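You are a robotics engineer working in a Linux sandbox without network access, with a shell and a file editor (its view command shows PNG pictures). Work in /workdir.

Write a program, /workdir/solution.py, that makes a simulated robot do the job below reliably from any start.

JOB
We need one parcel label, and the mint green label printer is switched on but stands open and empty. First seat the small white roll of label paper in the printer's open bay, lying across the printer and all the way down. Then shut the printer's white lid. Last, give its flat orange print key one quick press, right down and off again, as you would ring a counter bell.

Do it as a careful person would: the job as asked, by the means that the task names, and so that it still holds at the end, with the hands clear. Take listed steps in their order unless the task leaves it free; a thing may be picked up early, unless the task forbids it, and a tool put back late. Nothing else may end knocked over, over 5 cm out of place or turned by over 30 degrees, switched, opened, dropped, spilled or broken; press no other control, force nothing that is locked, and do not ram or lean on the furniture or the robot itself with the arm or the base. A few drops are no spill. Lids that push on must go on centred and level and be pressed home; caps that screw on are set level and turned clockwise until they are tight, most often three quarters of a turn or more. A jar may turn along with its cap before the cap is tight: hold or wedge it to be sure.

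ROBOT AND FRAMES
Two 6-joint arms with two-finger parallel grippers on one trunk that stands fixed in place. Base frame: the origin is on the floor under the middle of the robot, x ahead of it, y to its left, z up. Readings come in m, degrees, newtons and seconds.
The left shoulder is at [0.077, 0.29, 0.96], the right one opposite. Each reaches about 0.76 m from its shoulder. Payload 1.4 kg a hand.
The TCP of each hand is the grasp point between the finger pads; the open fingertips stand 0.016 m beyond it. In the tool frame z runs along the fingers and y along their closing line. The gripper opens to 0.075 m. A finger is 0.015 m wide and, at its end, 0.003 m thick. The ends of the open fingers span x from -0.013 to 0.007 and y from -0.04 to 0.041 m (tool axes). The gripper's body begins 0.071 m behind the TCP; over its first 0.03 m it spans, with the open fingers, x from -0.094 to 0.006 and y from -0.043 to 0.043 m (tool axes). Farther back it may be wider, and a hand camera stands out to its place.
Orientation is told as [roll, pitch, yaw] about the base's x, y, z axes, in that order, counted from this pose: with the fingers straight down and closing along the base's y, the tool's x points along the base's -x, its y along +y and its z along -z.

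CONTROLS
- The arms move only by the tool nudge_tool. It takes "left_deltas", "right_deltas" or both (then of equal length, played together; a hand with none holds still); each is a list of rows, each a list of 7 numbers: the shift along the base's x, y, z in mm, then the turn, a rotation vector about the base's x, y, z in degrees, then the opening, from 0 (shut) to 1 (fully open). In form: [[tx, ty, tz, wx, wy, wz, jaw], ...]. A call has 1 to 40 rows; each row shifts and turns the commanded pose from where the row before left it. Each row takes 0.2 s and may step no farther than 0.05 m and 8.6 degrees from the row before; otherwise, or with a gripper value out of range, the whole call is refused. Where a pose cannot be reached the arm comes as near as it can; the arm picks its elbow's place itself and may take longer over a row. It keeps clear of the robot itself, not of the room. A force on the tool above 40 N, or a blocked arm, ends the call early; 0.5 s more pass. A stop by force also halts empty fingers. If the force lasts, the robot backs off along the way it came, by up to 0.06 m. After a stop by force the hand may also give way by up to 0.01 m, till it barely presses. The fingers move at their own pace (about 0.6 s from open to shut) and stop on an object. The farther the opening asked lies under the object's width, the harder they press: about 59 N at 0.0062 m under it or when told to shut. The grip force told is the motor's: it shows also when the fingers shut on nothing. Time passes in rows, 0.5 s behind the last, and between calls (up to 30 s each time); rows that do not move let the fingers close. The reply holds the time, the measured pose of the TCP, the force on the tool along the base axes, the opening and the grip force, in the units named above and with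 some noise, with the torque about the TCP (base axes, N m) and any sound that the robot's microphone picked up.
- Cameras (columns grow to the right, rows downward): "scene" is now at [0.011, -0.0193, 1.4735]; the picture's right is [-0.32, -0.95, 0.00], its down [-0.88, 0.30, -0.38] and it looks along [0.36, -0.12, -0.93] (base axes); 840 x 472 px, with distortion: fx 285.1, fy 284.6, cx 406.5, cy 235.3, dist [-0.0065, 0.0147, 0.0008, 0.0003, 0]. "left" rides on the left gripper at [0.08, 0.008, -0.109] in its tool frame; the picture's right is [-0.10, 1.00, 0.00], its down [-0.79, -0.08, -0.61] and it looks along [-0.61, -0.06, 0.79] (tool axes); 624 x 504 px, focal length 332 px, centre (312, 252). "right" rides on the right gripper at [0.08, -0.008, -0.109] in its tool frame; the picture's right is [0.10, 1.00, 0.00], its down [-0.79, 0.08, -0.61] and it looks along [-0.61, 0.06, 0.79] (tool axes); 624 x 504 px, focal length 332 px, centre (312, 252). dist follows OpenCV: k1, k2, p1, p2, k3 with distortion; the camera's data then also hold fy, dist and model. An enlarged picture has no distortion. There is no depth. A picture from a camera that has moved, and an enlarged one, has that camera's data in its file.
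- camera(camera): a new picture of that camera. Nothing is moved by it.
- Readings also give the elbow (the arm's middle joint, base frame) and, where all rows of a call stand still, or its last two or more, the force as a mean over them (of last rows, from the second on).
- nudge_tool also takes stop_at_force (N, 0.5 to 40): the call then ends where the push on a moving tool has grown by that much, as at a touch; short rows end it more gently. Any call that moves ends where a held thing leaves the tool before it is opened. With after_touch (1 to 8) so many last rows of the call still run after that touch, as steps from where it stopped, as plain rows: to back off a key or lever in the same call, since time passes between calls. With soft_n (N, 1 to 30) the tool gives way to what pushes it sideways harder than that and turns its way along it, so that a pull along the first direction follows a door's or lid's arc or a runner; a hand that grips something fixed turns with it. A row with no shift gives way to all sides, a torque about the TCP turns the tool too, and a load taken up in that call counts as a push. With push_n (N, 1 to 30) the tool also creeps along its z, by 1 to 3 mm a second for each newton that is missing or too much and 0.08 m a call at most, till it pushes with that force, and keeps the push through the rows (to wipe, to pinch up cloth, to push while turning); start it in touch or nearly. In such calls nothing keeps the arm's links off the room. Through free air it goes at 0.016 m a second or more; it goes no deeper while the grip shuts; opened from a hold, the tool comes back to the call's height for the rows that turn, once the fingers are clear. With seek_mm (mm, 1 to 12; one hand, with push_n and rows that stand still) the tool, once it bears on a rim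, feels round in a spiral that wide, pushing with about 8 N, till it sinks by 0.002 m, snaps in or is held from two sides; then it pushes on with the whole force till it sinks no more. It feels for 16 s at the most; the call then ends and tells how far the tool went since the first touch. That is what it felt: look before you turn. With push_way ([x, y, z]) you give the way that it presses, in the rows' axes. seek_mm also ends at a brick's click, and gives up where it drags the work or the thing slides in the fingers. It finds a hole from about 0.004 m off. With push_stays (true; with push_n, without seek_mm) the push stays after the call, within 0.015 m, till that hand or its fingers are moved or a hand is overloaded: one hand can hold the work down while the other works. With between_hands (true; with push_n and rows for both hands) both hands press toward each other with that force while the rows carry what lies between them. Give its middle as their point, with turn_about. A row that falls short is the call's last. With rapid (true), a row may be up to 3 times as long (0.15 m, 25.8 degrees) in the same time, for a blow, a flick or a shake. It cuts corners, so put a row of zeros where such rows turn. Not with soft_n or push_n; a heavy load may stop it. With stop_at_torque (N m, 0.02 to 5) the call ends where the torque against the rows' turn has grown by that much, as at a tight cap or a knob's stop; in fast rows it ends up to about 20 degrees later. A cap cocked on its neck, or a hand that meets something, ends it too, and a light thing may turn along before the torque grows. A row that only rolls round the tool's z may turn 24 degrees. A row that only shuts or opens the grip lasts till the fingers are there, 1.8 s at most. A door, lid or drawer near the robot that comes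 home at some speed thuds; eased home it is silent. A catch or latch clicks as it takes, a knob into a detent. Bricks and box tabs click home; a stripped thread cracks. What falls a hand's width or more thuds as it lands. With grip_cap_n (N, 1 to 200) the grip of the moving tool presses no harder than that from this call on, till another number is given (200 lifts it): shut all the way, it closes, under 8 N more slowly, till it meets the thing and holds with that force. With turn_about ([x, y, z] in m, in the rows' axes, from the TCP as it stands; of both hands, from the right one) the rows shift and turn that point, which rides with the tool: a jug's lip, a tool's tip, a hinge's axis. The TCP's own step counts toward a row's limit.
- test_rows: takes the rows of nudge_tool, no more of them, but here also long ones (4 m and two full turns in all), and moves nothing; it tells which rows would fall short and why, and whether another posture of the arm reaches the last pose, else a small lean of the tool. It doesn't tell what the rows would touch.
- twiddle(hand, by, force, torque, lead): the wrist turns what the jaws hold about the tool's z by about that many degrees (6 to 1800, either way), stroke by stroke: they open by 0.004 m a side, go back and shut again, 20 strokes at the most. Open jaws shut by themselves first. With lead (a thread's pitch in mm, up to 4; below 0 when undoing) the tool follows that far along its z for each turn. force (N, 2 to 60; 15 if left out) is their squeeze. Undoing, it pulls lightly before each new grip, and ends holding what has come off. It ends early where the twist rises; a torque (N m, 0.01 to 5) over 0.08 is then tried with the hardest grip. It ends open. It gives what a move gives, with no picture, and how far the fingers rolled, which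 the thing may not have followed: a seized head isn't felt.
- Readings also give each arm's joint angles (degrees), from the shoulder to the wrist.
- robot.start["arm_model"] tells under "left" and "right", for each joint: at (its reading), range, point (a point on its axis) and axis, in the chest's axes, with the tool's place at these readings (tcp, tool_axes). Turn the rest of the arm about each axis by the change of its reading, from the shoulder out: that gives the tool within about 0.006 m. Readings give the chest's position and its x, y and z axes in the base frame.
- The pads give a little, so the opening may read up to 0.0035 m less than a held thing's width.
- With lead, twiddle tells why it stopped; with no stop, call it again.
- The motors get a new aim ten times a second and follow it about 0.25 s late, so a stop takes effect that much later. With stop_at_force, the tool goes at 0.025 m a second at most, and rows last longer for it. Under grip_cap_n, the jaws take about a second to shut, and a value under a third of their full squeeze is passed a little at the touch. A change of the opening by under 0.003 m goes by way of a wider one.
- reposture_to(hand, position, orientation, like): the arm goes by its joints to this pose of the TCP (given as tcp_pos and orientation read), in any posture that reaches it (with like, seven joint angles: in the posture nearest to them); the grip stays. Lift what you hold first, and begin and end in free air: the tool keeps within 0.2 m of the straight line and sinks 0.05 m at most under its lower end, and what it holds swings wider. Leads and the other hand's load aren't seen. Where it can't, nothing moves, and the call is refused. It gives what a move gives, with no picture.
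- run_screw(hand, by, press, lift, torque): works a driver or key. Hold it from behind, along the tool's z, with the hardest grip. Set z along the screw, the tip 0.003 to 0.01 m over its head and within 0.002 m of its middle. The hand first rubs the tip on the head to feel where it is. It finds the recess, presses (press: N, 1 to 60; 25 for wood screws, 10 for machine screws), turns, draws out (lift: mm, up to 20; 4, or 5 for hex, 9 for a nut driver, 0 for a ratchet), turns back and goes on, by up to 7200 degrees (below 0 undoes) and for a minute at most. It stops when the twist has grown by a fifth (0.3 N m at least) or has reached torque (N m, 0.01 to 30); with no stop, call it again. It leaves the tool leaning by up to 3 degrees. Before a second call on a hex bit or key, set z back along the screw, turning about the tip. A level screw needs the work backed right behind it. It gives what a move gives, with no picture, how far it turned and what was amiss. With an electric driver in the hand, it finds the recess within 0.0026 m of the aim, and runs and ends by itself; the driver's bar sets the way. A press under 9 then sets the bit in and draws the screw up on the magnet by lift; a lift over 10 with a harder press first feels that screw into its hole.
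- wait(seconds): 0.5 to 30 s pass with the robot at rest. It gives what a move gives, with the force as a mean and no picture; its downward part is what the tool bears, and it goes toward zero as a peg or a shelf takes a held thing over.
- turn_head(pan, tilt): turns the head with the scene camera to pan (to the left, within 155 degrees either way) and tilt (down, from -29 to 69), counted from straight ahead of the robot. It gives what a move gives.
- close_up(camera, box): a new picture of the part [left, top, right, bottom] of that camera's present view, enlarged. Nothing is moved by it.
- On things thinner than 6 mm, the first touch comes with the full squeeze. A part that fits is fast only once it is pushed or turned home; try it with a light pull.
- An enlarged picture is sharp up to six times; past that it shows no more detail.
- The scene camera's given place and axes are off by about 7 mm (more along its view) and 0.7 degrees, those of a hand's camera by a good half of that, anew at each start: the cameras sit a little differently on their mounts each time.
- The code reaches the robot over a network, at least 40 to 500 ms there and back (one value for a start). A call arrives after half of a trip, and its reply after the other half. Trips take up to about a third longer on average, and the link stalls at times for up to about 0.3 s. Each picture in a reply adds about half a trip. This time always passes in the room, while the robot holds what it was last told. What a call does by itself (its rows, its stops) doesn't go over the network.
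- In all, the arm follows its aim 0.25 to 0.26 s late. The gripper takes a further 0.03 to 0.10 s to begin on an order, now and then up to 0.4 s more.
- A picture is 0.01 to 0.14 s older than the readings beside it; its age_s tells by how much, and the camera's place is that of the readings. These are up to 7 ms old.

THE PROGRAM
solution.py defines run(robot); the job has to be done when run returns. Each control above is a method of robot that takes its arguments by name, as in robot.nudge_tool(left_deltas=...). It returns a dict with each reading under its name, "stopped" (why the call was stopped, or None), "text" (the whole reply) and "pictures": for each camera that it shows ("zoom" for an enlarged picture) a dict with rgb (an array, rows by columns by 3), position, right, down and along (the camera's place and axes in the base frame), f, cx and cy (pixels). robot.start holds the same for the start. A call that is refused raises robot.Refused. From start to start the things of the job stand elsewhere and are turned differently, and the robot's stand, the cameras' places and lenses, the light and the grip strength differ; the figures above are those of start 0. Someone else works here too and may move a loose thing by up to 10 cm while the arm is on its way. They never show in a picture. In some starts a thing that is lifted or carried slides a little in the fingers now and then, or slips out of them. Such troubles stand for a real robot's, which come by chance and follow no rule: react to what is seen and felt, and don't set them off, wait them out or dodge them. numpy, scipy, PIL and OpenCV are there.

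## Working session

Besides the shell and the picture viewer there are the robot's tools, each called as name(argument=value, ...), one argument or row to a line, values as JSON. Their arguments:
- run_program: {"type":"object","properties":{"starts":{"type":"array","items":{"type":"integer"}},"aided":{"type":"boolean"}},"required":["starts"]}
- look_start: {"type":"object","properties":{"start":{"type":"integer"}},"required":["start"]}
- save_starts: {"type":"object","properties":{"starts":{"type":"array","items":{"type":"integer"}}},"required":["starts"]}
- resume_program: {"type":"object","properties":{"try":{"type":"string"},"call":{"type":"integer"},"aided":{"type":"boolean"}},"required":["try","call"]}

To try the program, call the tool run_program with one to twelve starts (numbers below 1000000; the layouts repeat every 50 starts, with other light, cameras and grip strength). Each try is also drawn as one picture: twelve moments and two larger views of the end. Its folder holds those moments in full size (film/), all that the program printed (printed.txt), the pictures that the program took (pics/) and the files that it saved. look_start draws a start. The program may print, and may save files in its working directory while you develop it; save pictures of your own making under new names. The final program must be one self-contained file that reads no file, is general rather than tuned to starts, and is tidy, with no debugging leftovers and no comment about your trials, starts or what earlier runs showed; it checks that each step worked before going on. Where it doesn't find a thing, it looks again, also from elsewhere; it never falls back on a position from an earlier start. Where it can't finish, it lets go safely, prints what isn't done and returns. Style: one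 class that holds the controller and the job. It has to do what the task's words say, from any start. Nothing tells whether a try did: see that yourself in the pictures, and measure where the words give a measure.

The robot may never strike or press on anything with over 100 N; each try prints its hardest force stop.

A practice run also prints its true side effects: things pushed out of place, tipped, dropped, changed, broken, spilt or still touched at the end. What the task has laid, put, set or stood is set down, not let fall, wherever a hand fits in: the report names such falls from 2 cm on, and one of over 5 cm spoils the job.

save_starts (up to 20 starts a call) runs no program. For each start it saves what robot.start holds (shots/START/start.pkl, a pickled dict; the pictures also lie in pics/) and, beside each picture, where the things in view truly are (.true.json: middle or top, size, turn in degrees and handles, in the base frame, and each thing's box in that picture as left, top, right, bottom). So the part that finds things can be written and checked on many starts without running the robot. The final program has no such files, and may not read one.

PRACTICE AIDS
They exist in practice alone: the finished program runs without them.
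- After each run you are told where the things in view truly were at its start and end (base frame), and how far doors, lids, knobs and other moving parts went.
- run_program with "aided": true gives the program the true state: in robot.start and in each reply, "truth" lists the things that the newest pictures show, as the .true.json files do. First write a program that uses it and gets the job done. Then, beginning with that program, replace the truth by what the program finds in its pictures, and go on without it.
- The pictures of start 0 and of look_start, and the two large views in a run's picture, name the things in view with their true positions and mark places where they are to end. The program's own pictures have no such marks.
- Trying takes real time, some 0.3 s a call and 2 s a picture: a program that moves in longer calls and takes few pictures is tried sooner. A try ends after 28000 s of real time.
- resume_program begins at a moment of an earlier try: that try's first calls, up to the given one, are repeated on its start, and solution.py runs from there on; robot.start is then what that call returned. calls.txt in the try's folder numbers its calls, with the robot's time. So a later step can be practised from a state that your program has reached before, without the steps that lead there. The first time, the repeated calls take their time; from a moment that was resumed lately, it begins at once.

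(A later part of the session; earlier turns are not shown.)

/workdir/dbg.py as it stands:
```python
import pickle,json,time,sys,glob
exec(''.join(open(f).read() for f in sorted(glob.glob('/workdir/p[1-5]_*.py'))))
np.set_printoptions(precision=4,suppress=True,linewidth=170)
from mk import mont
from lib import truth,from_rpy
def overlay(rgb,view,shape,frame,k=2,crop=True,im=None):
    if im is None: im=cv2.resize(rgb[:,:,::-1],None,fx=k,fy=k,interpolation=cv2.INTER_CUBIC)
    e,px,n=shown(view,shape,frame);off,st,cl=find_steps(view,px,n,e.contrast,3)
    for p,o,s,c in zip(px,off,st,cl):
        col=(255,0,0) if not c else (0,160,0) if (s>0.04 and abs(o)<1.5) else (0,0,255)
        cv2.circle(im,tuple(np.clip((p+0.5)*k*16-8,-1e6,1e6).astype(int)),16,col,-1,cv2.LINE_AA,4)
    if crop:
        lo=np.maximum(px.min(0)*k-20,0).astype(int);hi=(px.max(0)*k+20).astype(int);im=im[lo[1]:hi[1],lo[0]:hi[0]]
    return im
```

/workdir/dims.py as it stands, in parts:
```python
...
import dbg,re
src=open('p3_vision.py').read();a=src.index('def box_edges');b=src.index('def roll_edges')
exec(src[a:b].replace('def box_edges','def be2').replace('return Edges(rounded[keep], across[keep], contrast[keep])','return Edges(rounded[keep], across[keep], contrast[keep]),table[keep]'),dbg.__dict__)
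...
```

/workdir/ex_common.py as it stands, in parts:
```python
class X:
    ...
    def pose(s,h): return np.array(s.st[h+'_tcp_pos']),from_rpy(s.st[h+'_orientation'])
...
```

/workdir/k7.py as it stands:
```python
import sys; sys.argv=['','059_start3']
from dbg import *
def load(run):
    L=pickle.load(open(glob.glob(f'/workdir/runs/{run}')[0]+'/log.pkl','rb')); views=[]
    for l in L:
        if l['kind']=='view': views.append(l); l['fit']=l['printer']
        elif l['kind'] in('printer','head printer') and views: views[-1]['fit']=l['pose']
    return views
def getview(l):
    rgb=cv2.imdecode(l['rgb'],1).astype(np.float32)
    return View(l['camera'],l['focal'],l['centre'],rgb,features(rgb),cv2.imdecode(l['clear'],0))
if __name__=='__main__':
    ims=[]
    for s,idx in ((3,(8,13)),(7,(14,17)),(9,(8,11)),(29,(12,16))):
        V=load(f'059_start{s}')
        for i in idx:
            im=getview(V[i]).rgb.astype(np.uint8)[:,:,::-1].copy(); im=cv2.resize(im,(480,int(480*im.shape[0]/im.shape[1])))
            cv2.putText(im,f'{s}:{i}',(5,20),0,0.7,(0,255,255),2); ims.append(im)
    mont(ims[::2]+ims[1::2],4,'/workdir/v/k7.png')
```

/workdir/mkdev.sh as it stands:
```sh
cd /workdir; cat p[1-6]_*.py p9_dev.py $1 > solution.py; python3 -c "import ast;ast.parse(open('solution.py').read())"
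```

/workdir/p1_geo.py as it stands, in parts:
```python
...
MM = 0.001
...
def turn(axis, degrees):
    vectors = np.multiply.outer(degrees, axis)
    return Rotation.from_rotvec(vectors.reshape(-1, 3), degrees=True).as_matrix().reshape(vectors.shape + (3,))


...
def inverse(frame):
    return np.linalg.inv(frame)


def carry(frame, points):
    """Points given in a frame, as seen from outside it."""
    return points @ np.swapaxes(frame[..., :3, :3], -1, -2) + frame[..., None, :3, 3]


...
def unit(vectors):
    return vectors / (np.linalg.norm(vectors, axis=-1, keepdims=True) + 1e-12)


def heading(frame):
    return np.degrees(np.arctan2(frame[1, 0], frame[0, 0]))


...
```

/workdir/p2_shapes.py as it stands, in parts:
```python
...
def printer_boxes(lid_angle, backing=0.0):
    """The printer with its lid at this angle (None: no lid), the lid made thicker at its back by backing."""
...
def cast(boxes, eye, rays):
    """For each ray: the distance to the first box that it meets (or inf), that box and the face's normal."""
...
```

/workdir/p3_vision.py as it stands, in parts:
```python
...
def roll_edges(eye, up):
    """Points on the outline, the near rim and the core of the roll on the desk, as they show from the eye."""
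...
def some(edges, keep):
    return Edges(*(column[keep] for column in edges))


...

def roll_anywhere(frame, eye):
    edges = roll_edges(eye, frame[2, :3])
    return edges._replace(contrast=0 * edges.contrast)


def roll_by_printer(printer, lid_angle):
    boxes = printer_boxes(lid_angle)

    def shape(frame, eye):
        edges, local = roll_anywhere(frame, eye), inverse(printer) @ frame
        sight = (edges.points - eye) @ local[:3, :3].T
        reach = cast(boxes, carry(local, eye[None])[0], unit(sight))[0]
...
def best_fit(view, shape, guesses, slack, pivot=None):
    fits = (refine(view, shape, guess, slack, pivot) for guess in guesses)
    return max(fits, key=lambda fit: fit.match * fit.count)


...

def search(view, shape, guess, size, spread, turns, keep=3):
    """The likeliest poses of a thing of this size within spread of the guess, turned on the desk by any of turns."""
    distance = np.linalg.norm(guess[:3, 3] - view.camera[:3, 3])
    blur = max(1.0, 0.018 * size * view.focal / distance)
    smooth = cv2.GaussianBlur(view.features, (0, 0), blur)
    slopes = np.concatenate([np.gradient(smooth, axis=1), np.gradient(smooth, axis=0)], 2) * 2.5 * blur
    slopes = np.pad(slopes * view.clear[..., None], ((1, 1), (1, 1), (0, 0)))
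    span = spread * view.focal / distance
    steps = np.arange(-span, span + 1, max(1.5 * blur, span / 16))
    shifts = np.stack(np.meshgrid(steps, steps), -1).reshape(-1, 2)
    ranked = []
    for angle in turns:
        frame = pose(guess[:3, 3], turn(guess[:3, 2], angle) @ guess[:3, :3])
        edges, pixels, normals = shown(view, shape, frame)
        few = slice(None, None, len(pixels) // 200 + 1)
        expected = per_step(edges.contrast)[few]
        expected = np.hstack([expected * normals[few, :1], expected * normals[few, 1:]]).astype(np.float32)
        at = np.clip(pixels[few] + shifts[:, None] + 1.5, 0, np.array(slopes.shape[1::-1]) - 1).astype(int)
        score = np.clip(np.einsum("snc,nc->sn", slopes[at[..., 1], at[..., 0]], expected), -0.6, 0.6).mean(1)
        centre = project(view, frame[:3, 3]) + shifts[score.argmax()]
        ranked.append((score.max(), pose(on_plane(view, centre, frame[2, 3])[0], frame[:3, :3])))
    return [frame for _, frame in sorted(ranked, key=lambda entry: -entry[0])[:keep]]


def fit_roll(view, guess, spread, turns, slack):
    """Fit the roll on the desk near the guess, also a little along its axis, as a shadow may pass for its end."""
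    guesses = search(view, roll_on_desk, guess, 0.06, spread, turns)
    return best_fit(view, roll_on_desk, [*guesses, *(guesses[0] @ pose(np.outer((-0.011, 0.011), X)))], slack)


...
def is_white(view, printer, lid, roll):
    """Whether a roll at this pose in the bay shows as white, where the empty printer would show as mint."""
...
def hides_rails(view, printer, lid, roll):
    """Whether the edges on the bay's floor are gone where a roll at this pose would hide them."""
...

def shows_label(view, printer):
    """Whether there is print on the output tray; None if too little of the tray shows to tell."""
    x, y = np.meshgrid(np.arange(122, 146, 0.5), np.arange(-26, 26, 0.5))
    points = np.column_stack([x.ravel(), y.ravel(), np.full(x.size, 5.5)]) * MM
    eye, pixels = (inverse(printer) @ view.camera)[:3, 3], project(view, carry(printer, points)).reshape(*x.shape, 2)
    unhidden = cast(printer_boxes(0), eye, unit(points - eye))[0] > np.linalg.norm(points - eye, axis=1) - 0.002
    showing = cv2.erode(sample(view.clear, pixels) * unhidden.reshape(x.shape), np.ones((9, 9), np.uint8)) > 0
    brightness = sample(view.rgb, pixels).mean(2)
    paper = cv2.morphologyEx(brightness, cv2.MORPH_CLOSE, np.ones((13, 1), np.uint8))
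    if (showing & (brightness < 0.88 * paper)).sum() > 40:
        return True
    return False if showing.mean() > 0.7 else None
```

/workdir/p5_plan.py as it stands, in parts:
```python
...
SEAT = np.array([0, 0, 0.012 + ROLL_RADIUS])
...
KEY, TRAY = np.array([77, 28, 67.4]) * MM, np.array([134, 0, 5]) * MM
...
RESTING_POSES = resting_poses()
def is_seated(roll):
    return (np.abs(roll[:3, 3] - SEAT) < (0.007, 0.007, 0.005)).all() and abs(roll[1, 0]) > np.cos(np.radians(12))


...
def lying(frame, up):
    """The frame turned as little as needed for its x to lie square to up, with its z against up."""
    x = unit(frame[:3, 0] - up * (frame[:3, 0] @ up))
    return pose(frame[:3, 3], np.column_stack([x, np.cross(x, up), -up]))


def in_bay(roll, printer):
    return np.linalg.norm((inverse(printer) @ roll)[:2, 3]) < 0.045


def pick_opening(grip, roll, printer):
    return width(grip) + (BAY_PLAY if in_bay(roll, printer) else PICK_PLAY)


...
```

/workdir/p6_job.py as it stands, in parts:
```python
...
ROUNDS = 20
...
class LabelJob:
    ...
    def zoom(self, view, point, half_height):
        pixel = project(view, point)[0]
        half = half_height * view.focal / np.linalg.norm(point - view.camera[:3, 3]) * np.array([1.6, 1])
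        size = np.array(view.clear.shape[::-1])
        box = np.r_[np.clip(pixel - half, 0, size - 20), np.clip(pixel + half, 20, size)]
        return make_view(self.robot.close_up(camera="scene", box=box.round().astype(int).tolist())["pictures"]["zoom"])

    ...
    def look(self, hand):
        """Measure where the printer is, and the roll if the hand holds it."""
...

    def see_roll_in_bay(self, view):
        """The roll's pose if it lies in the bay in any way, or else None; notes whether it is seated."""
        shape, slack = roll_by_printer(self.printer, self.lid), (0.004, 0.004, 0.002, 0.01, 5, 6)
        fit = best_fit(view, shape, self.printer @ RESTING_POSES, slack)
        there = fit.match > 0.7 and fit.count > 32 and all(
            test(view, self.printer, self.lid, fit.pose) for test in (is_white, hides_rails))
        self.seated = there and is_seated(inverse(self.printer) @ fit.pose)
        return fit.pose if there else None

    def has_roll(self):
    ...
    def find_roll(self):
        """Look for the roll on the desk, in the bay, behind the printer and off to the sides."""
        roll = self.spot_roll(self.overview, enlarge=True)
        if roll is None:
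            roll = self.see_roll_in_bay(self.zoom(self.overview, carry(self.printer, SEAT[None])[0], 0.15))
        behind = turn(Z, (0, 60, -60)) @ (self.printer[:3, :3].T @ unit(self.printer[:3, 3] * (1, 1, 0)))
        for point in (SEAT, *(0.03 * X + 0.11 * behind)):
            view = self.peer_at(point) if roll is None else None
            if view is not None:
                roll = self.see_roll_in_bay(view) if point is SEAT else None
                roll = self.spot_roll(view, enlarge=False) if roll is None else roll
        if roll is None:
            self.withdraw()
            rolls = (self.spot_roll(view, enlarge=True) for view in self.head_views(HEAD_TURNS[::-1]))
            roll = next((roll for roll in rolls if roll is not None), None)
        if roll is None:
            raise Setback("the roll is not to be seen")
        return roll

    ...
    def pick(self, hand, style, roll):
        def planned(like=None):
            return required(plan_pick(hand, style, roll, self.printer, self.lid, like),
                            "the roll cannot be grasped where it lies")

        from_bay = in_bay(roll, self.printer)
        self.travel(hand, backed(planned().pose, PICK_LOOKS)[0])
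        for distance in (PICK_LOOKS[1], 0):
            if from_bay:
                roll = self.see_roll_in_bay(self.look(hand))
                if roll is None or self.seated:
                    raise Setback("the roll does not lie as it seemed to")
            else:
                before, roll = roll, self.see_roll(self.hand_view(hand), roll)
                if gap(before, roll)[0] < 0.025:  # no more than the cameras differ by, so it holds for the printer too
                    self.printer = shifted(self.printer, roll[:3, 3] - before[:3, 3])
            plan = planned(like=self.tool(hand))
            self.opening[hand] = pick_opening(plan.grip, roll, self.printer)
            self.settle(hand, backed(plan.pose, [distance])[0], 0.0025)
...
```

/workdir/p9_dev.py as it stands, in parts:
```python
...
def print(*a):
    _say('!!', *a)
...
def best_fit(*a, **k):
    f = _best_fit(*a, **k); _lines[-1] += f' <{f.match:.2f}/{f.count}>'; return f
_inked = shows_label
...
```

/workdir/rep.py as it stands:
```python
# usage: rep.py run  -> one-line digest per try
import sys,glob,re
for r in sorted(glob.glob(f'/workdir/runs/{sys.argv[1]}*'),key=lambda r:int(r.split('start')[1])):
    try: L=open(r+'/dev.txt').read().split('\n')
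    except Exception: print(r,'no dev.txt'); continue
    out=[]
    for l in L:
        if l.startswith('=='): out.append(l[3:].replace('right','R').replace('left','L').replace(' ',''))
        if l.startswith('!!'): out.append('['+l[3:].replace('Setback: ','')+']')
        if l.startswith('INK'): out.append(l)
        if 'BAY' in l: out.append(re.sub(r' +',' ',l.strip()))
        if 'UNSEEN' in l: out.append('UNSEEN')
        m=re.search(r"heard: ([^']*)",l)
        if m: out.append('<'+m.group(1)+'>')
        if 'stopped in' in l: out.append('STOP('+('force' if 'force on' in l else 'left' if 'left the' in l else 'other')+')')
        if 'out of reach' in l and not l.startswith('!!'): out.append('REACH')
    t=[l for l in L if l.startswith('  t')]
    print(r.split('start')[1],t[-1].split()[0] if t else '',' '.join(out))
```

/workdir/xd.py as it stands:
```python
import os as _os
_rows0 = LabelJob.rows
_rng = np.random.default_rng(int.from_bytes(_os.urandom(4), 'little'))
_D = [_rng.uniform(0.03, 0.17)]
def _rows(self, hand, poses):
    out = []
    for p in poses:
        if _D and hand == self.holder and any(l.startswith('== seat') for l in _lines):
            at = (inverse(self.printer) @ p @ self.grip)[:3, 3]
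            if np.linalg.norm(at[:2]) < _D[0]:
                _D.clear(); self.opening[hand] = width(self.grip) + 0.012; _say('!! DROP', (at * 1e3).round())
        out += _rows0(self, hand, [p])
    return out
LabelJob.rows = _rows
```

View /workdir/v/k7.png

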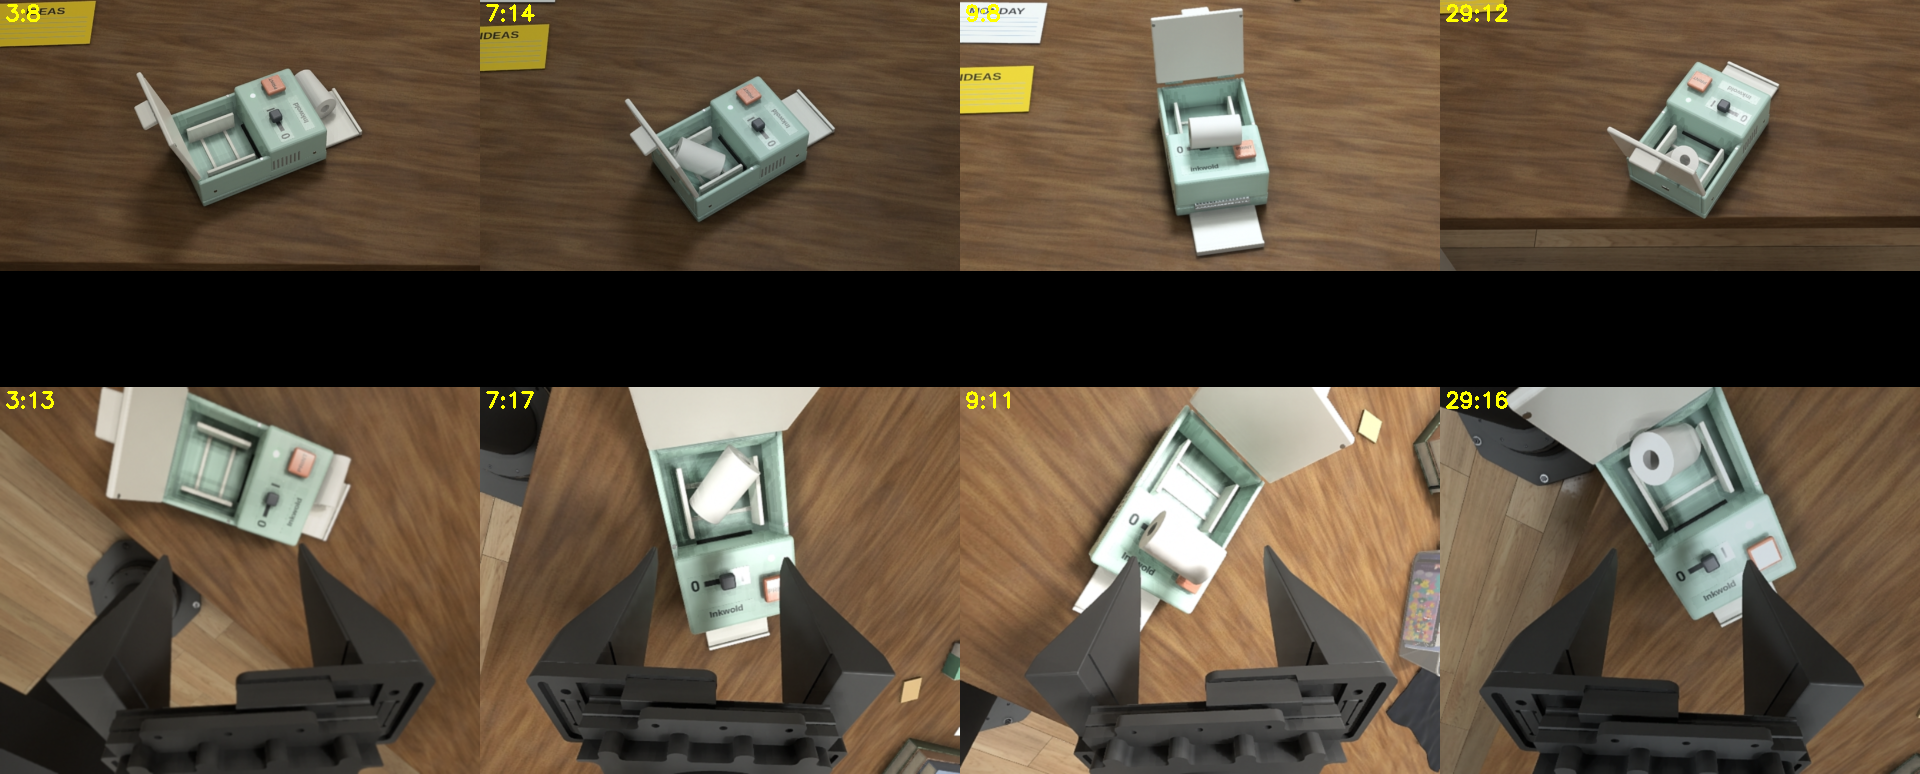

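```bash
cd /workdir; cat > k8.py <<'EOF'
from k7 import *
TRUE={3:((.611,-.007,.771),33,(.53,.095),26),7:((.495,.027,.787),-102,(.499,.018),34),9:((.605,.003,.833),98,(.669,.013),-80),29:((.439,.038,.795),-122,(.459,.027),59)}
PERCH=[(-8,30,0),(8,38,25),(-8,38,25),(0,44,50),(0,44,75),(0,58,0),(66,80,0),(132,22,0)]
def bright(printer,lid):
    boxes=printer_boxes(lid)
    def shape(frame,eye):
        edges,local=roll_edges(eye,frame[2,:3]),inverse(printer)@frame
        sight=(edges.points-eye)@local[:3,:3].T
        reach=cast(boxes,carry(local,eye[None])[0],unit(sight))[0]
        e=some(edges,(reach>np.linalg.norm(sight,axis=1)-0.001)&(np.abs(edges.contrast[:,0])>0.15))
        return e._replace(contrast=np.outer(np.sign(e.contrast[:,0])*0.3,X))
    return shape
def wide(view,printer,lid):
    G=[]
    for x,z,tilt in PERCH:
        for yaw in range(0,360 if tilt else 180,20):
            pass
    out=[]
    for x,z,tilt in PERCH:
        out+=search2(view,bright(printer,lid),printer@pose(np.array([x,0,z])*MM,turn(-Y,tilt)),0.08,0.025,np.arange(0,360 if tilt else 180,15),up=printer[:3,2])
    return best_fit(view,roll_by_printer(printer,lid),out,(0.005,0.005,0.004,0.01,10,8))
src=open('p3_vision.py').read(); a=src.index('def search('); b=src.index('def fit_roll')
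exec(src[a:b].replace('def search(','def search2(').replace('keep=3','keep=3,up=Z').replace('turn(guess[:3, 2], angle)','turn(up, angle)').replace('        few =','        if len(pixels)<12: continue\n        few ='))
if __name__=='__main__':
  for s,(c,yaw,O,py) in TRUE.items():
    V=load(f'059_start{s}'); t=turn(Z,90-py)@(np.array(c)-(*O,.75))*1e3
    print('start',s,'true',t.round(),(yaw-py+90)%180)
    first={3:8,7:14,9:8,29:12}[s]; n=0
    for i,l in enumerate(V[first:],first):
        if l['hand']=='head' or l['fit'] is l['printer']: continue
        v=getview(l); t0=time.time(); f=wide(v,l['fit'],105); g=inverse(l['fit'])@f.pose
        print('  ',i,l['hand'][0],f'{f.match:.2f}/{f.count}',(g[:3,3]*1e3).round(),round(heading(g)%180),round(np.degrees(np.arcsin(g[2,0]))),is_white(v,l['fit'],105,f.pose),hides_rails(v,l['fit'],105,f.pose),f'{time.time()-t0:.1f}s')
        n+=1
        if n>5: break
EOF
python3 k8.py
```

```text
start 3 true [127.  28.  21.] 97
   8 z 0.96/70 [127.  28.  22.] 97 0 True True 1.3s
   13 l 0.58/65 [15. -3. 41.] 91 16 False False 1.1s
   14 l 0.95/40 [ 0.  8. 31.] 90 -3 False False 1.3s
   15 l 0.71/22 [-12.  17.  39.] 2 31 False False 1.0s
   16 r 0.75/43 [129. -22.  21.] 179 12 True True 1.1s
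   29 z 0.92/67 [127.  28.  22.] 97 0 True True 1.3s
start 7 true [-10.   2.  37.] 134
   14 z 0.94/84 [-9.  1. 37.] 135 24 True True 1.7s
   17 r 0.92/104 [-9.  2. 37.] 134 23 True True 1.8s
   18 l 0.63/58 [-19.  10.  42.] 120 48 True True 1.8s
   19 l 0.54/22 [-11.  12.  30.] 143 1 True True 1.4s
   20 r 0.53/41 [141. -11.  22.] 90 3 True True 1.4s
   33 z 0.93/83 [-9.  1. 37.] 135 24 True True 1.4s
start 9 true [65. -1. 83.] 88
   8 z 0.96/77 [60. -0. 79.] 88 -1 True True 1.8s
   11 l 0.72/81 [64. -1. 83.] 88 -1 True True 1.6s
   12 r 0.83/53 [64. -2. 81.] 88 -2 True True 1.7s
   13 l 0.70/77 [65.  0. 82.] 88 -2 True True 1.8s
   14 r 0.83/91 [63. -5. 81.] 88 -3 True True 1.6s
   26 z 0.96/77 [60. -0. 79.] 88 0 True True 1.7s
start 29 true [-23.  -1.  45.] 89
   12 z 0.65/54 [ -9. -22.  58.] 93 6 False True 1.6s
   16 r 0.97/109 [-22.  -0.  45.] 89 60 True True 1.4s
   17 r 0.85/40 [ 8. -4. 57.] 91 -5 False False 0.9s
   20 z 0.73/44 [  2. -12.  38.] 99 18 False True 0.8s
   24 r 0.96/107 [-22.  -1.  45.] 89 60 True True 1.0s
   25 l 1.00/25 [133.  12.  23.] 89 -1 True True 0.9s
```

```bash
cd /workdir; cat > ed.py <<'EOF'
def sub(f,*pairs):
    s=open(f).read()
    for a,b in pairs:
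        assert s.count(a)==1,(f,a,s.count(a))
        s=s.replace(a,b)
    open(f,'w').write(s)
EOF
python3 - <<'EOF'
from ed import sub
sub('p3_vision.py',
('''def roll_anywhere(frame, eye):
    edges = roll_edges(eye, frame[2, :3])
    return edges._replace(contrast=0 * edges.contrast)


def roll_by_printer(printer, lid_angle):
    boxes = printer_boxes(lid_angle)

    def shape(frame, eye):
        edges, local = roll_anywhere(frame, eye), inverse(printer) @ frame
''','''def roll_by_printer(printer, lid_angle, brighter=0.0):
    """The roll as far as the printer does not hide it, by so much brighter than what is behind it (0: not known)."""
    boxes = printer_boxes(lid_angle)

    def shape(frame, eye):
        edges, local = roll_edges(eye, frame[2, :3]), inverse(printer) @ frame
        edges = edges._replace(contrast=brighter * np.sign(edges.contrast) * (np.abs(edges.contrast) > 0.15) * X)
'''),
("turn(guess[:3, 2], angle) @ guess[:3, :3])","turn(Z, angle) @ guess[:3, :3])"),
('''        score = np.clip(np.einsum("snc,nc->sn", slopes[at[..., 1], at[..., 0]], expected), -0.6, 0.6).mean(1)
''','''        found = np.clip(np.einsum("snc,nc->sn", slopes[at[..., 1], at[..., 0]], expected), -0.6, 0.6)
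        score = found.sum(1) / max(len(expected), 12)
'''),
('''def shows_label(view, printer):''','''def fit_roll_on_printer(view, printer, lid, guesses, slack, match=0.7, count=32):
    """The pose of the roll that rests in or on the printer about as in one of the guesses, or else None."""
    fit = best_fit(view, roll_by_printer(printer, lid), guesses, slack)
    there = fit.match > match and fit.count > count
    return fit.pose if there and all(test(view, printer, lid, fit.pose) for test in (is_white, hides_rails)) else None


def find_fallen_roll(view, printer, lid):
    """Search the whole bay, the print head's top and the tray for the roll."""
    shape, turns = roll_by_printer(printer, lid, 0.3), np.arange(0, 360, 15)
    perches = [pose(np.array([x, 0, z]) * MM, turn(-Y, tilt)) for x, z, tilt in (
        (-8, 30, 0), (8, 38, 25), (-8, 38, 25), (0, 44, 50), (0, 44, 75), (0, 58, 0), (66, 80, 0), (132, 22, 0))]
    guesses = [guess for perch in perches for guess in search(view, shape, printer @ perch, 0.08, 0.025, turns)]
    return fit_roll_on_printer(view, printer, lid, guesses, (0.005, 0.005, 0.004, 0.01, 10, 8), 0.8, 60)


def shows_label(view, printer):'''))
sub('p5_plan.py',
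('''    """The frame turned as little as needed for its x to lie square to up, with its z against up."""
    x = unit(frame[:3, 0] - up * (frame[:3, 0] @ up))
    return pose(frame[:3, 3], np.column_stack([x, np.cross(x, up), -up]))


def in_bay(roll, printer):
    return np.linalg.norm((inverse(printer) @ roll)[:2, 3]) < 0.045
''','''    """The frame with its z turned against up as far as can be, and its x levelled if it is nearly level."""
    slope = frame[:3, 0] @ up
    x = unit(frame[:3, 0] - up * slope * (abs(slope) < 0.25))
    y = unit(np.cross(x, up))
    return pose(frame[:3, 3], np.column_stack([x, y, np.cross(x, y)]))


def on_printer(roll, printer):
    x, y, _ = (inverse(printer) @ roll)[:3, 3]
    return -0.045 < x < 0.16 and abs(y) < 0.045
'''),
("BAY_PLAY if in_bay(roll, printer)","BAY_PLAY if on_printer(roll, printer)"))
sub('p6_job.py',
('''    def see_roll_in_bay(self, view):
        """The roll's pose if it lies in the bay in any way, or else None; notes whether it is seated."""
        shape, slack = roll_by_printer(self.printer, self.lid), (0.004, 0.004, 0.002, 0.01, 5, 6)
        fit = best_fit(view, shape, self.printer @ RESTING_POSES, slack)
        there = fit.match > 0.7 and fit.count > 32 and all(
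            test(view, self.printer, self.lid, fit.pose) for test in (is_white, hides_rails))
        self.seated = there and is_seated(inverse(self.printer) @ fit.pose)
        return fit.pose if there else None
''','''    def see_roll_on_printer(self, view, guesses=RESTING_POSES):
        """The roll's pose if it rests in or on the printer in any way, or else None; notes whether it is seated."""
        slack = (0.004, 0.004, 0.002, 0.01, 5, 6)
        roll = fit_roll_on_printer(view, self.printer, self.lid, self.printer @ guesses, slack)
        roll = find_fallen_roll(view, self.printer, self.lid) if roll is None else roll
        self.seated = roll is not None and is_seated(inverse(self.printer) @ roll)
        return roll
'''),
('''        """Look for the roll on the desk, in the bay, behind the printer and off to the sides."""''',
 '''        """Look for the roll on the desk, on the printer, behind it and off to the sides."""'''),
("roll = self.see_roll_in_bay(self.zoom(","roll = self.see_roll_on_printer(self.zoom("),
('''        for point in (SEAT, *(0.03 * X + 0.11 * behind)):''','''        for point in (SEAT, *(0.03 * X + 0.11 * behind), TRAY):'''),
('''                roll = self.see_roll_in_bay(view) if point is SEAT else None
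''','''                roll = self.see_roll_on_printer(view) if point is SEAT or point is TRAY else None
'''),
('''        from_bay = in_bay(roll, self.printer)
''','''        from_printer = on_printer(roll, self.printer)
'''),
('''            if from_bay:
                roll = self.see_roll_in_bay(self.look(hand))
''','''            if from_printer:
                guess = inverse(self.printer) @ roll
                roll = self.see_roll_on_printer(self.look(hand), guess[None])
'''),
("        self.see_roll_in_bay(self.look(hand))\n","        self.see_roll_on_printer(self.look(hand))\n"))
s=open('p9_dev.py').read().replace('see_roll_in_bay','see_roll_on_printer'); open('p9_dev.py','w').write(s)
open('dbg.py','a').write('''
def roll_anywhere(frame, eye):
    edges = roll_edges(eye, frame[2, :3])
    return edges._replace(contrast=0 * edges.contrast)
''')
EOF
grep -n "in_bay" p[1-6]_*.py; cat > k9.py <<'EOF'
# false positives of the wide search on views of an empty, open printer
from k7 import *
import os
part=int(os.environ['PART']); n=0; res=[]
for r in sorted(glob.glob('runs/03[2-9]*')+glob.glob('runs/05[56]*'))[part::2]:
    try: L=pickle.load(open(r+'/log.pkl','rb'))
    except Exception: continue
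    V=load(r[5:])
    for i,l in enumerate(V):
        if l['lid']<100 or l['grip'] is not None: break
        if l['hand']=='head' or l['fit'] is l['printer']: continue
        v=getview(l); n+=1
        seen=[]; bf=best_fit
        import dbg
        def spy(*a,**k):
            f=bf(*a,**k); seen.append(f); return f
        dbg.best_fit=spy; out=find_fallen_roll(v,l['fit'],105); dbg.best_fit=bf
        f=seen[-1]; ok=is_white(v,l['fit'],105,f.pose) and hides_rails(v,l['fit'],105,f.pose)
        if ok and f.match>0.7 and f.count>45: res.append(f"{r[5:]}:{i}{l['hand'][0]} {f.match:.2f}/{f.count} {((inverse(l['fit'])@f.pose)[:3,3]*1e3).round()} {out is not None}")
print(n,'views'); print('\n'.join(res))
EOF
(PART=0 python3 k9.py > k9_0.txt 2>&1 & PART=1 python3 k9.py > k9_1.txt 2>&1; wait); cat k9_0.txt k9_1.txt
```

```text
62 views
032_start80:1z 0.71/55 [134.  29.  21.] False
032_start80:6z 0.73/57 [134.  29.  20.] False
039_start108:1z 0.74/59 [134.  28.  21.] False
69 views
055_start130:1z 0.74/58 [134.  29.  22.] False
055_start130:5z 0.73/57 [134.  29.  22.] False
```

```bash
cd /workdir; sed -i 's/10, 8), 0.8, 60)/10, 8), 0.85, 60)/' p3_vision.py; python3 - <<'EOF'
from ed import sub
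sub('xd.py',("_D = [_rng.uniform(0.03, 0.17)]","_D = [_rng.uniform(0.005, 0.06)]; ROUNDS = 9"),
("if np.linalg.norm(at[:2]) < _D[0]:","if np.linalg.norm(at[:2]) < _D[0] or (_D[0] > 0.04 and 0 < at[0] < 0.15 and abs(at[1]) < 0.035):"))
EOF
sh mkdev.sh xd.py
```

```text
(no output)
```

run_program(
  starts=[3,7,9,29,5,16,21,36,39,10],
  aided=true,
)

```text
start 3: the program ran to its end; ended at 178 s after 96 calls; force stops 0; side effects: none; picture: runs/060_start3/film.png
truly, at the start (base frame, m): thermal label roll middle [0.598, -0.131, 0.766], turned 145.0 degrees; printer roll bay top [0.53, 0.095, 0.762], turned 26.0 degrees; printer roll lid middle [0.507, 0.143, 0.846], turned to 105.0 degrees (shut 0.0, open 105.0); print key middle [0.589, 0.037, 0.813], slid to -0.0 (shut 0.0, open 0.002); printer power switch middle [0.546, 0.034, 0.813], slid to 0.012 (shut 0.0, open 0.012); label printer middle [0.556, 0.042, 0.779], turned 26.0 degrees
truly, at the end (base frame, m): printer roll bay top [0.53, 0.095, 0.762], turned 26.0 degrees; printer roll lid middle [0.53, 0.096, 0.802], turned to -0.0 degrees (shut 0.0, open 105.0); print key middle [0.589, 0.037, 0.814], slid to -0.0 (shut 0.0, open 0.002)
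truly, parts that move: printer roll lid turns from 0 (shut) to 105 (open) degrees: 105 at the start, -0 to 105 on the way, -0 at the end; print key slides from 0 (shut) to 2 (open) mm: -0 at the start, -0 to -0 on the way, -0 at the end; printer power switch slides from 0 (shut) to 12 (open) mm: 12 at the start, 12 to 12 on the way, 12 at the end

start 7: the program ran to its end; ended at 159 s after 80 calls; force stops 0; side effects: none; picture: runs/060_start7/film.png
truly, at the start (base frame, m): thermal label roll middle [0.482, -0.315, 0.766], turned -159.0 degrees; printer roll bay top [0.499, 0.018, 0.762], turned 34.0 degrees; printer roll lid middle [0.47, 0.063, 0.846], turned to 105.0 degrees (shut 0.0, open 105.0); print key middle [0.565, -0.03, 0.813], slid to -0.0 (shut 0.0, open 0.002); printer power switch middle [0.524, -0.04, 0.813], slid to 0.012 (shut 0.0, open 0.012); label printer middle [0.532, -0.03, 0.779], turned 34.0 degrees
truly, at the end (base frame, m): thermal label roll middle [0.5, 0.021, 0.778], turned -145.0 degrees; printer roll bay top [0.499, 0.018, 0.762], turned 34.0 degrees; printer roll lid middle [0.499, 0.019, 0.802], turned to -0.0 degrees (shut 0.0, open 105.0); print key middle [0.566, -0.03, 0.814], slid to -0.0 (shut 0.0, open 0.002)
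truly, parts that move: printer roll lid turns from 0 (shut) to 105 (open) degrees: 105 at the start, -0 to 105 on the way, -0 at the end; print key slides from 0 (shut) to 2 (open) mm: -0 at the start, -0 to -0 on the way, -0 at the end; printer power switch slides from 0 (shut) to 12 (open) mm: 12 at the start, 12 to 12 on the way, 12 at the end

start 9: the program ran to its end; ended at 105 s after 56 calls; force stops 0; side effects: none; picture: runs/060_start9/film.png
truly, at the start (base frame, m): thermal label roll middle [0.486, -0.279, 0.766], turned 141.0 degrees; printer roll lid middle [0.721, 0.023, 0.846], turned to 105.0 degrees (shut 0.0, open 105.0); print key middle [0.598, -0.028, 0.813], slid to -0.0 (shut 0.0, open 0.002); printer power switch middle [0.605, 0.014, 0.813], slid to 0.012 (shut 0.0, open 0.012); label printer middle [0.611, 0.003, 0.779], turned -80.0 degrees
truly, at the end (base frame, m): thermal label roll middle [0.671, 0.011, 0.778], turned 100.0 degrees; printer roll lid middle [0.67, 0.014, 0.802], turned to -0.0 degrees (shut 0.0, open 105.0); print key middle [0.598, -0.028, 0.814], slid to -0.0 (shut 0.0, open 0.002)
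truly, parts that move: printer roll lid turns from 0 (shut) to 105 (open) degrees: 105 at the start, -0 to 105 on the way, -0 at the end; print key slides from 0 (shut) to 2 (open) mm: -0 at the start, -0 to -0 on the way, -0 at the end; printer power switch slides from 0 (shut) to 12 (open) mm: 12 at the start, 12 to 12 on the way, 12 at the end

start 29: the program ran to its end; ended at 214 s after 91 calls; force stops 0; side effects: none; picture: runs/060_start29/film.png
truly, at the start (base frame, m): thermal label roll middle [0.619, -0.164, 0.766], turned 180.0 degrees; printer roll bay top [0.459, 0.027, 0.762], turned 59.0 degrees; printer roll lid middle [0.413, 0.055, 0.846], turned to 105.0 degrees (shut 0.0, open 105.0); print key middle [0.539, 0.012, 0.813], slid to -0.0 (shut 0.0, open 0.002); printer power switch middle [0.506, -0.015, 0.813], slid to 0.012 (shut 0.0, open 0.012); label printer middle [0.509, -0.003, 0.779], turned 59.0 degrees
truly, at the end (base frame, m): thermal label roll middle [0.443, 0.042, 0.791], turned 56.0 degrees; printer roll bay top [0.459, 0.027, 0.762], turned 59.0 degrees; printer roll lid middle [0.413, 0.055, 0.846], turned to 105.0 degrees (shut 0.0, open 105.0); print key middle [0.539, 0.012, 0.814], slid to -0.0 (shut 0.0, open 0.002)
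truly, parts that move: printer roll lid turns from 0 (shut) to 105 (open) degrees: 105 at the start, 105 to 105 on the way, 105 at the end; print key slides from 0 (shut) to 2 (open) mm: -0 at the start, -0 to -0 on the way, -0 at the end; printer power switch slides from 0 (shut) to 12 (open) mm: 12 at the start, 12 to 12 on the way, 12 at the end

start 5: the program ran to its end; ended at 197 s after 103 calls; force stops 0; side effects: none; picture: runs/060_start5/film.png
truly, at the start (base frame, m): thermal label roll middle [0.548, -0.271, 0.766], turned 86.0 degrees; printer roll bay top [0.615, -0.003, 0.762], turned 6.0 degrees; printer roll lid middle [0.61, 0.049, 0.846], turned to 105.0 degrees (shut 0.0, open 105.0); print key middle [0.65, -0.077, 0.813], slid to -0.0 (shut 0.0, open 0.002); printer power switch middle [0.609, -0.066, 0.813], slid to 0.012 (shut 0.0, open 0.012); label printer middle [0.621, -0.061, 0.779], turned 6.0 degrees
truly, at the end (base frame, m): thermal label roll middle [0.617, -0.002, 0.778], turned 6.0 degrees; printer roll bay top [0.615, -0.003, 0.762], turned 6.0 degrees; printer roll lid middle [0.615, -0.002, 0.802], turned to -0.0 degrees (shut 0.0, open 105.0); print key middle [0.65, -0.077, 0.814], slid to -0.0 (shut 0.0, open 0.002)
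truly, parts that move: printer roll lid turns from 0 (shut) to 105 (open) degrees: 105 at the start, -0 to 105 on the way, -0 at the end; print key slides from 0 (shut) to 2 (open) mm: -0 at the start, -0 to -0 on the way, -0 at the end; printer power switch slides from 0 (shut) to 12 (open) mm: 12 at the start, 12 to 12 on the way, 12 at the end; wax warmer switch slides from 0 (shut) to 12 (open) mm: 0 at the start, 0 to 0 on the way, 0 at the end

start 16: the program ran to its end; ended at 203 s after 92 calls; force stops 0; side effects: label roll was dropped, not set down; picture: runs/060_start16/film.png
truly, at the start (base frame, m): thermal label roll middle [0.563, -0.182, 0.766], turned -177.0 degrees; printer roll bay top [0.5, -0.047, 0.762], turned -173.0 degrees; printer roll lid middle [0.507, -0.099, 0.846], turned to 105.0 degrees (shut 0.0, open 105.0); print key middle [0.462, 0.026, 0.813], slid to -0.0 (shut 0.0, open 0.002); printer power switch middle [0.504, 0.016, 0.813], slid to 0.012 (shut 0.0, open 0.012); label printer middle [0.493, 0.011, 0.779], turned -173.0 degrees
truly, at the end (base frame, m): thermal label roll middle [0.492, -0.049, 0.79], turned 98.0 degrees; printer roll bay top [0.5, -0.047, 0.762], turned -173.0 degrees; printer roll lid middle [0.507, -0.099, 0.846], turned to 105.0 degrees (shut 0.0, open 105.0); print key middle [0.462, 0.026, 0.814], slid to -0.0 (shut 0.0, open 0.002)
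truly, parts that move: printer roll lid turns from 0 (shut) to 105 (open) degrees: 105 at the start, 105 to 105 on the way, 105 at the end; print key slides from 0 (shut) to 2 (open) mm: -0 at the start, -0 to -0 on the way, -0 at the end; printer power switch slides from 0 (shut) to 12 (open) mm: 12 at the start, 12 to 12 on the way, 12 at the end

start 21: the program ran to its end; ended at 522 s after 254 calls; force stops 0; side effects: none; picture: runs/060_start21/film.png
truly, at the start (base frame, m): thermal label roll middle [0.33, -0.219, 0.766], turned 28.0 degrees; printer roll bay top [0.468, -0.02, 0.762], turned 73.0 degrees; printer roll lid middle [0.418, -0.004, 0.846], turned to 105.0 degrees (shut 0.0, open 105.0); print key middle [0.55, -0.016, 0.813], slid to -0.0 (shut 0.0, open 0.002); printer power switch middle [0.524, -0.049, 0.813], slid to 0.012 (shut 0.0, open 0.012); label printer middle [0.524, -0.037, 0.779], turned 73.0 degrees; index card middle [0.64, 0.29, 0.751], turned -87.0 degrees
truly, at the end (base frame, m): thermal label roll middle [0.442, -0.094, 0.776], turned -132.0 degrees; printer roll bay top [0.468, -0.02, 0.762], turned 73.0 degrees; printer roll lid middle [0.418, -0.004, 0.846], turned to 105.0 degrees (shut 0.0, open 105.0); print key middle [0.55, -0.016, 0.814], slid to -0.0 (shut 0.0, open 0.002)
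truly, parts that move: printer roll lid turns from 0 (shut) to 105 (open) degrees: 105 at the start, 105 to 105 on the way, 105 at the end; print key slides from 0 (shut) to 2 (open) mm: -0 at the start, -0 to -0 on the way, -0 at the end; printer power switch slides from 0 (shut) to 12 (open) mm: 12 at the start, 12 to 12 on the way, 12 at the end; wax warmer switch slides from 0 (shut) to 12 (open) mm: 0 at the start, 0 to 0 on the way, 0 at the end

start 36: the program ran to its end; ended at 482 s after 191 calls; force stops 0; side effects: label roll on the floor; picture: runs/060_start36/film.png
truly, at the start (base frame, m): thermal label roll middle [0.443, -0.025, 0.766], turned 56.0 degrees; printer roll bay top [0.519, 0.243, 0.762], turned -5.0 degrees; printer roll lid middle [0.523, 0.296, 0.846], turned to 105.0 degrees (shut 0.0, open 105.0); print key middle [0.54, 0.164, 0.813], slid to -0.0 (shut 0.0, open 0.002); printer power switch middle [0.502, 0.182, 0.813], slid to 0.012 (shut 0.0, open 0.012); label printer middle [0.514, 0.184, 0.779], turned -5.0 degrees
truly, at the end (base frame, m): thermal label roll middle [0.437, 0.032, 0.026], turned -144.0 degrees; printer roll bay top [0.519, 0.243, 0.762], turned -5.0 degrees; printer roll lid middle [0.523, 0.295, 0.846], turned to 104.6 degrees (shut 0.0, open 105.0); print key middle [0.54, 0.164, 0.814], slid to -0.0 (shut 0.0, open 0.002); printer power switch middle [0.501, 0.182, 0.813], slid to 0.012 (shut 0.0, open 0.012); label printer middle [0.514, 0.185, 0.779], turned -5.0 degrees
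truly, parts that move: printer roll lid turns from 0 (shut) to 105 (open) degrees: 105 at the start, 104.6 to 105 on the way, 104.6 at the end; print key slides from 0 (shut) to 2 (open) mm: -0 at the start, -0 to -0 on the way, -0 at the end; printer power switch slides from 0 (shut) to 12 (open) mm: 12 at the start, 12 to 12 on the way, 12 at the end; wax warmer switch slides from 0 (shut) to 12 (open) mm: 0 at the start, 0 to 0 on the way, 0 at the end

start 39: the program ran to its end; ended at 168 s after 97 calls; force stops 0; side effects: none; picture: runs/060_start39/film.png
truly, at the start (base frame, m): thermal label roll middle [0.417, -0.12, 0.766], turned -89.0 degrees; printer roll bay top [0.501, 0.194, 0.762], turned 47.0 degrees; printer roll lid middle [0.462, 0.23, 0.846], turned to 105.0 degrees (shut 0.0, open 105.0); print key middle [0.576, 0.161, 0.813], slid to -0.0 (shut 0.0, open 0.002); printer power switch middle [0.538, 0.143, 0.813], slid to 0.012 (shut 0.0, open 0.012); label printer middle [0.543, 0.154, 0.779], turned 47.0 degrees; index card middle [0.64, 0.34, 0.751], turned -87.0 degrees
truly, at the end (base frame, m): printer roll bay top [0.501, 0.194, 0.762], turned 47.0 degrees; printer roll lid middle [0.5, 0.195, 0.802], turned to -0.0 degrees (shut 0.0, open 105.0); print key middle [0.576, 0.161, 0.814], slid to -0.0 (shut 0.0, open 0.002)
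truly, parts that move: printer roll lid turns from 0 (shut) to 105 (open) degrees: 105 at the start, -0 to 105 on the way, -0 at the end; print key slides from 0 (shut) to 2 (open) mm: -0 at the start, -0 to -0 on the way, -0 at the end; printer power switch slides from 0 (shut) to 12 (open) mm: 12 at the start, 12 to 12 on the way, 12 at the end; wax warmer switch slides from 0 (shut) to 12 (open) mm: 0 at the start, 0 to 0 on the way, 0 at the end

start 10: the program ran to its end; ended at 135 s after 76 calls; force stops 0; side effects: none; picture: runs/060_start10/film.png
truly, at the start (base frame, m): thermal label roll middle [0.454, -0.162, 0.766], turned 30.0 degrees; printer roll bay top [0.397, -0.005, 0.762], turned 65.0 degrees; printer roll lid middle [0.349, 0.017, 0.846], turned to 105.0 degrees (shut 0.0, open 105.0); print key middle [0.479, -0.013, 0.813], slid to -0.0 (shut 0.0, open 0.002); printer power switch middle [0.448, -0.043, 0.813], slid to 0.012 (shut 0.0, open 0.012); label printer middle [0.45, -0.03, 0.779], turned 65.0 degrees
truly, at the end (base frame, m): thermal label roll middle [0.399, -0.005, 0.778], turned 65.0 degrees; printer roll bay top [0.398, -0.005, 0.762], turned 65.0 degrees; printer roll lid middle [0.397, -0.005, 0.802], turned to -0.0 degrees (shut 0.0, open 105.0); print key middle [0.479, -0.013, 0.814], slid to -0.0 (shut 0.0, open 0.002)
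truly, parts that move: printer roll lid turns from 0 (shut) to 105 (open) degrees: 105 at the start, -0 to 105 on the way, -0 at the end; print key slides from 0 (shut) to 2 (open) mm: -0 at the start, -0 to -0 on the way, -0 at the end; printer power switch slides from 0 (shut) to 12 (open) mm: 12 at the start, 12 to 12 on the way, 12 at the end
```

```bash
cd /workdir; cat bak/s9/p[1-6]_*.py > solution.py; python3 rep.py 060 | sed 's/peer_at /p/g; s/the roll //g' | cut -c1-520
```

```text
3 t177.6 pickR35 seatR [DROP [ 18.  -4. 121.]] [is not between the fingers.] BAY [-14.5 1.3 37.6] [-17.4 22.6] False true [-14.8 -0.6 41. ] pickL45 BAY [-14.8 2. 38.4] [-17.8 22.7] False true [-14.8 -0.6 41. ] BAY [-14.8 0.2 40.2] [-17.4 23.3] False true [-14.8 -0.6 41. ] seatL BAY [-1.7 1.6 27.3] [0.4 0.6] True true [-1.8 0.9 28. ] shut_lid <click> tap_key <click> INK None pINK True
5 t196.9 pickR40 [is not where it was.] pickR45 seatR [DROP [146. -20. 109.]] [is not between the fingers.] pickR40 seatR STOP(left) [the arm was stopped on its way.] pickR45 seatR BAY [-1.2 2.2 28. ] [0. 0.4] True true [-0.8 2.1 28. ] shut_lid <click> tap_key <click> INK None pINK True
7 t158.9 pickR25 seatR [DROP [-1.  1. 73.]] [is not between the fingers.] pBAY [-9.7 -0.3 35.6] [-33.7 22.6] False true [-10. -0.5 37. ] pickR35 BAY [-9. 0.8 35.1] [-33.5 22.9] False true [-10. -0.5 37. ] BAY [-9.4 -0.2 36.8] [-33.1 23.5] False true [-10. -0.5 37. ] seatR BAY [-2.1 2. 28.4] [-1.8 -0.3] True true [-1.9 2.5 28. ] shut_lid <click> tap_key <click> INK True
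9 t105.4 pickRends seatR [DROP [ 17.   7. 126.]] <thud> [is not between the fingers.] BAY [-2. 2.2 28.6] [-0.9 -0.7] True shut_lid <click> tap_key <click> INK True
10 t135.4 pickR10 seatR [DROP [ -1.  -5. 116.]] [is not between the fingers.] pBAY [-9.9 -1.5 38.6] [-23.7 26.5] False true [-9. -2. 38.] pickR30 BAY [-9.8 -1.1 38.2] [-23.6 27.2] False true [-9. -2. 38.] BAY [-9.8 -1. 38.1] [-23.8 27.1] False seatR BAY [ 0.7 -0. 27.9] [0. 0.7] True true [ 0.9 0.4 28. ] shut_lid <click> tap_key <click> INK True
16 t189.7 pickR15 seatR [DROP [ -6.  21. 150.]] <thud> [is not between the fingers.] ppppp[is not to be seen.] BAY [-1.3 5. 39.6] [ 4. 24.4] False true [-1. 8.2 40. ] pickR40 BAY [-1.6 8.5 41. ] [ 8.6 56.7] False true [-1. 8.2 40. ] [cannot be grasped where it lies.] BAY [-0.8 8. 42.7] [ 4.1 24.9] False true [-1. 8.2 40. ] pickR45 BAY [-1.5 8.4 40.8] [ 8.7 56.6] False true [-1. 8.2 40. ] [cannot be grasped where it lies.] BAY [-1.3 6.2 40.6] [ 8.5 56.6] False true [-1. 8.2 40. ] pickL10 [cannot be grasped where it 
21 t509.4 pickR10 seatR [DROP [  2. -24. 113.]] [is not between the fingers.] ppppp[is not to be seen.] ppppp[is not to be seen.] ppppp[is not to be seen.] ppppp[is not to be seen.] ppppp[is not to be seen.] ppppp[is not to be seen.] ppppp[is not to be seen.] ppppp[is not to be seen.] [Not done: seat the roll.] [Not done: shut the lid.] [Not done: press the print key.]
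29 t212.0 pickR30 seatR [DROP [  1. -12. 115.]] [is not between the fingers.] pBAY [-21.5 5.1 40. ] [ 2.4 27.2] False true [-21.4 4.6 41. ] pickL10 [cannot be grasped where it lies.] pBAY [-21.5 5. 40. ] [ 2.4 27.3] False true [-21.4 4.6 41. ] pickL10 [cannot be grasped where it lies.] pBAY [-21.8 5. 40. ] [ 1.4 27.4] False true [-21.4 4.6 41. ] pickL10 [cannot be grasped where it lies.] pBAY [-21.7 5. 39.6] [ 2. 27.3] False true [-21.4 4.6 41. ] pickL10 [cannot be grasped where it lies.] pBAY [-21.5 5.1 39.9] [ 2.
36 t469.1 pickL5 seatL [DROP [148. -18. 118.]] <thud, thud> [is not between the fingers.] ppppickL5 [is not where it was.] ppppp[is not to be seen.] ppppp[is not to be seen.] ppppickLends [is not where it was.] ppppp[is not to be seen.] ppppp[is not to be seen.] ppppp[is not to be seen.] ppppp[is not to be seen.] [Not done: seat the roll.] [Not done: shut the lid.] [Not done: press the print key.]
39 t168.2 pickL25 STOP(left) [the arm was stopped on its way.] pickL30 seatL [DROP [-3. -0. 70.]] [is not between the fingers.] pBAY [-11.7 -3. 37.8] [-28.5 25.7] False true [-12.1 -3.1 38. ] pickL30 BAY [-11.7 -2.8 38.6] [-27.5 27. ] False BAY [-11.7 -2.7 38.5] [-27.5 26.8] False seatL BAY [-1.4 1.8 27.5] [ 0.6 -0. ] True true [-1.4 1.5 28. ] shut_lid <click> tap_key <click> INK True
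```

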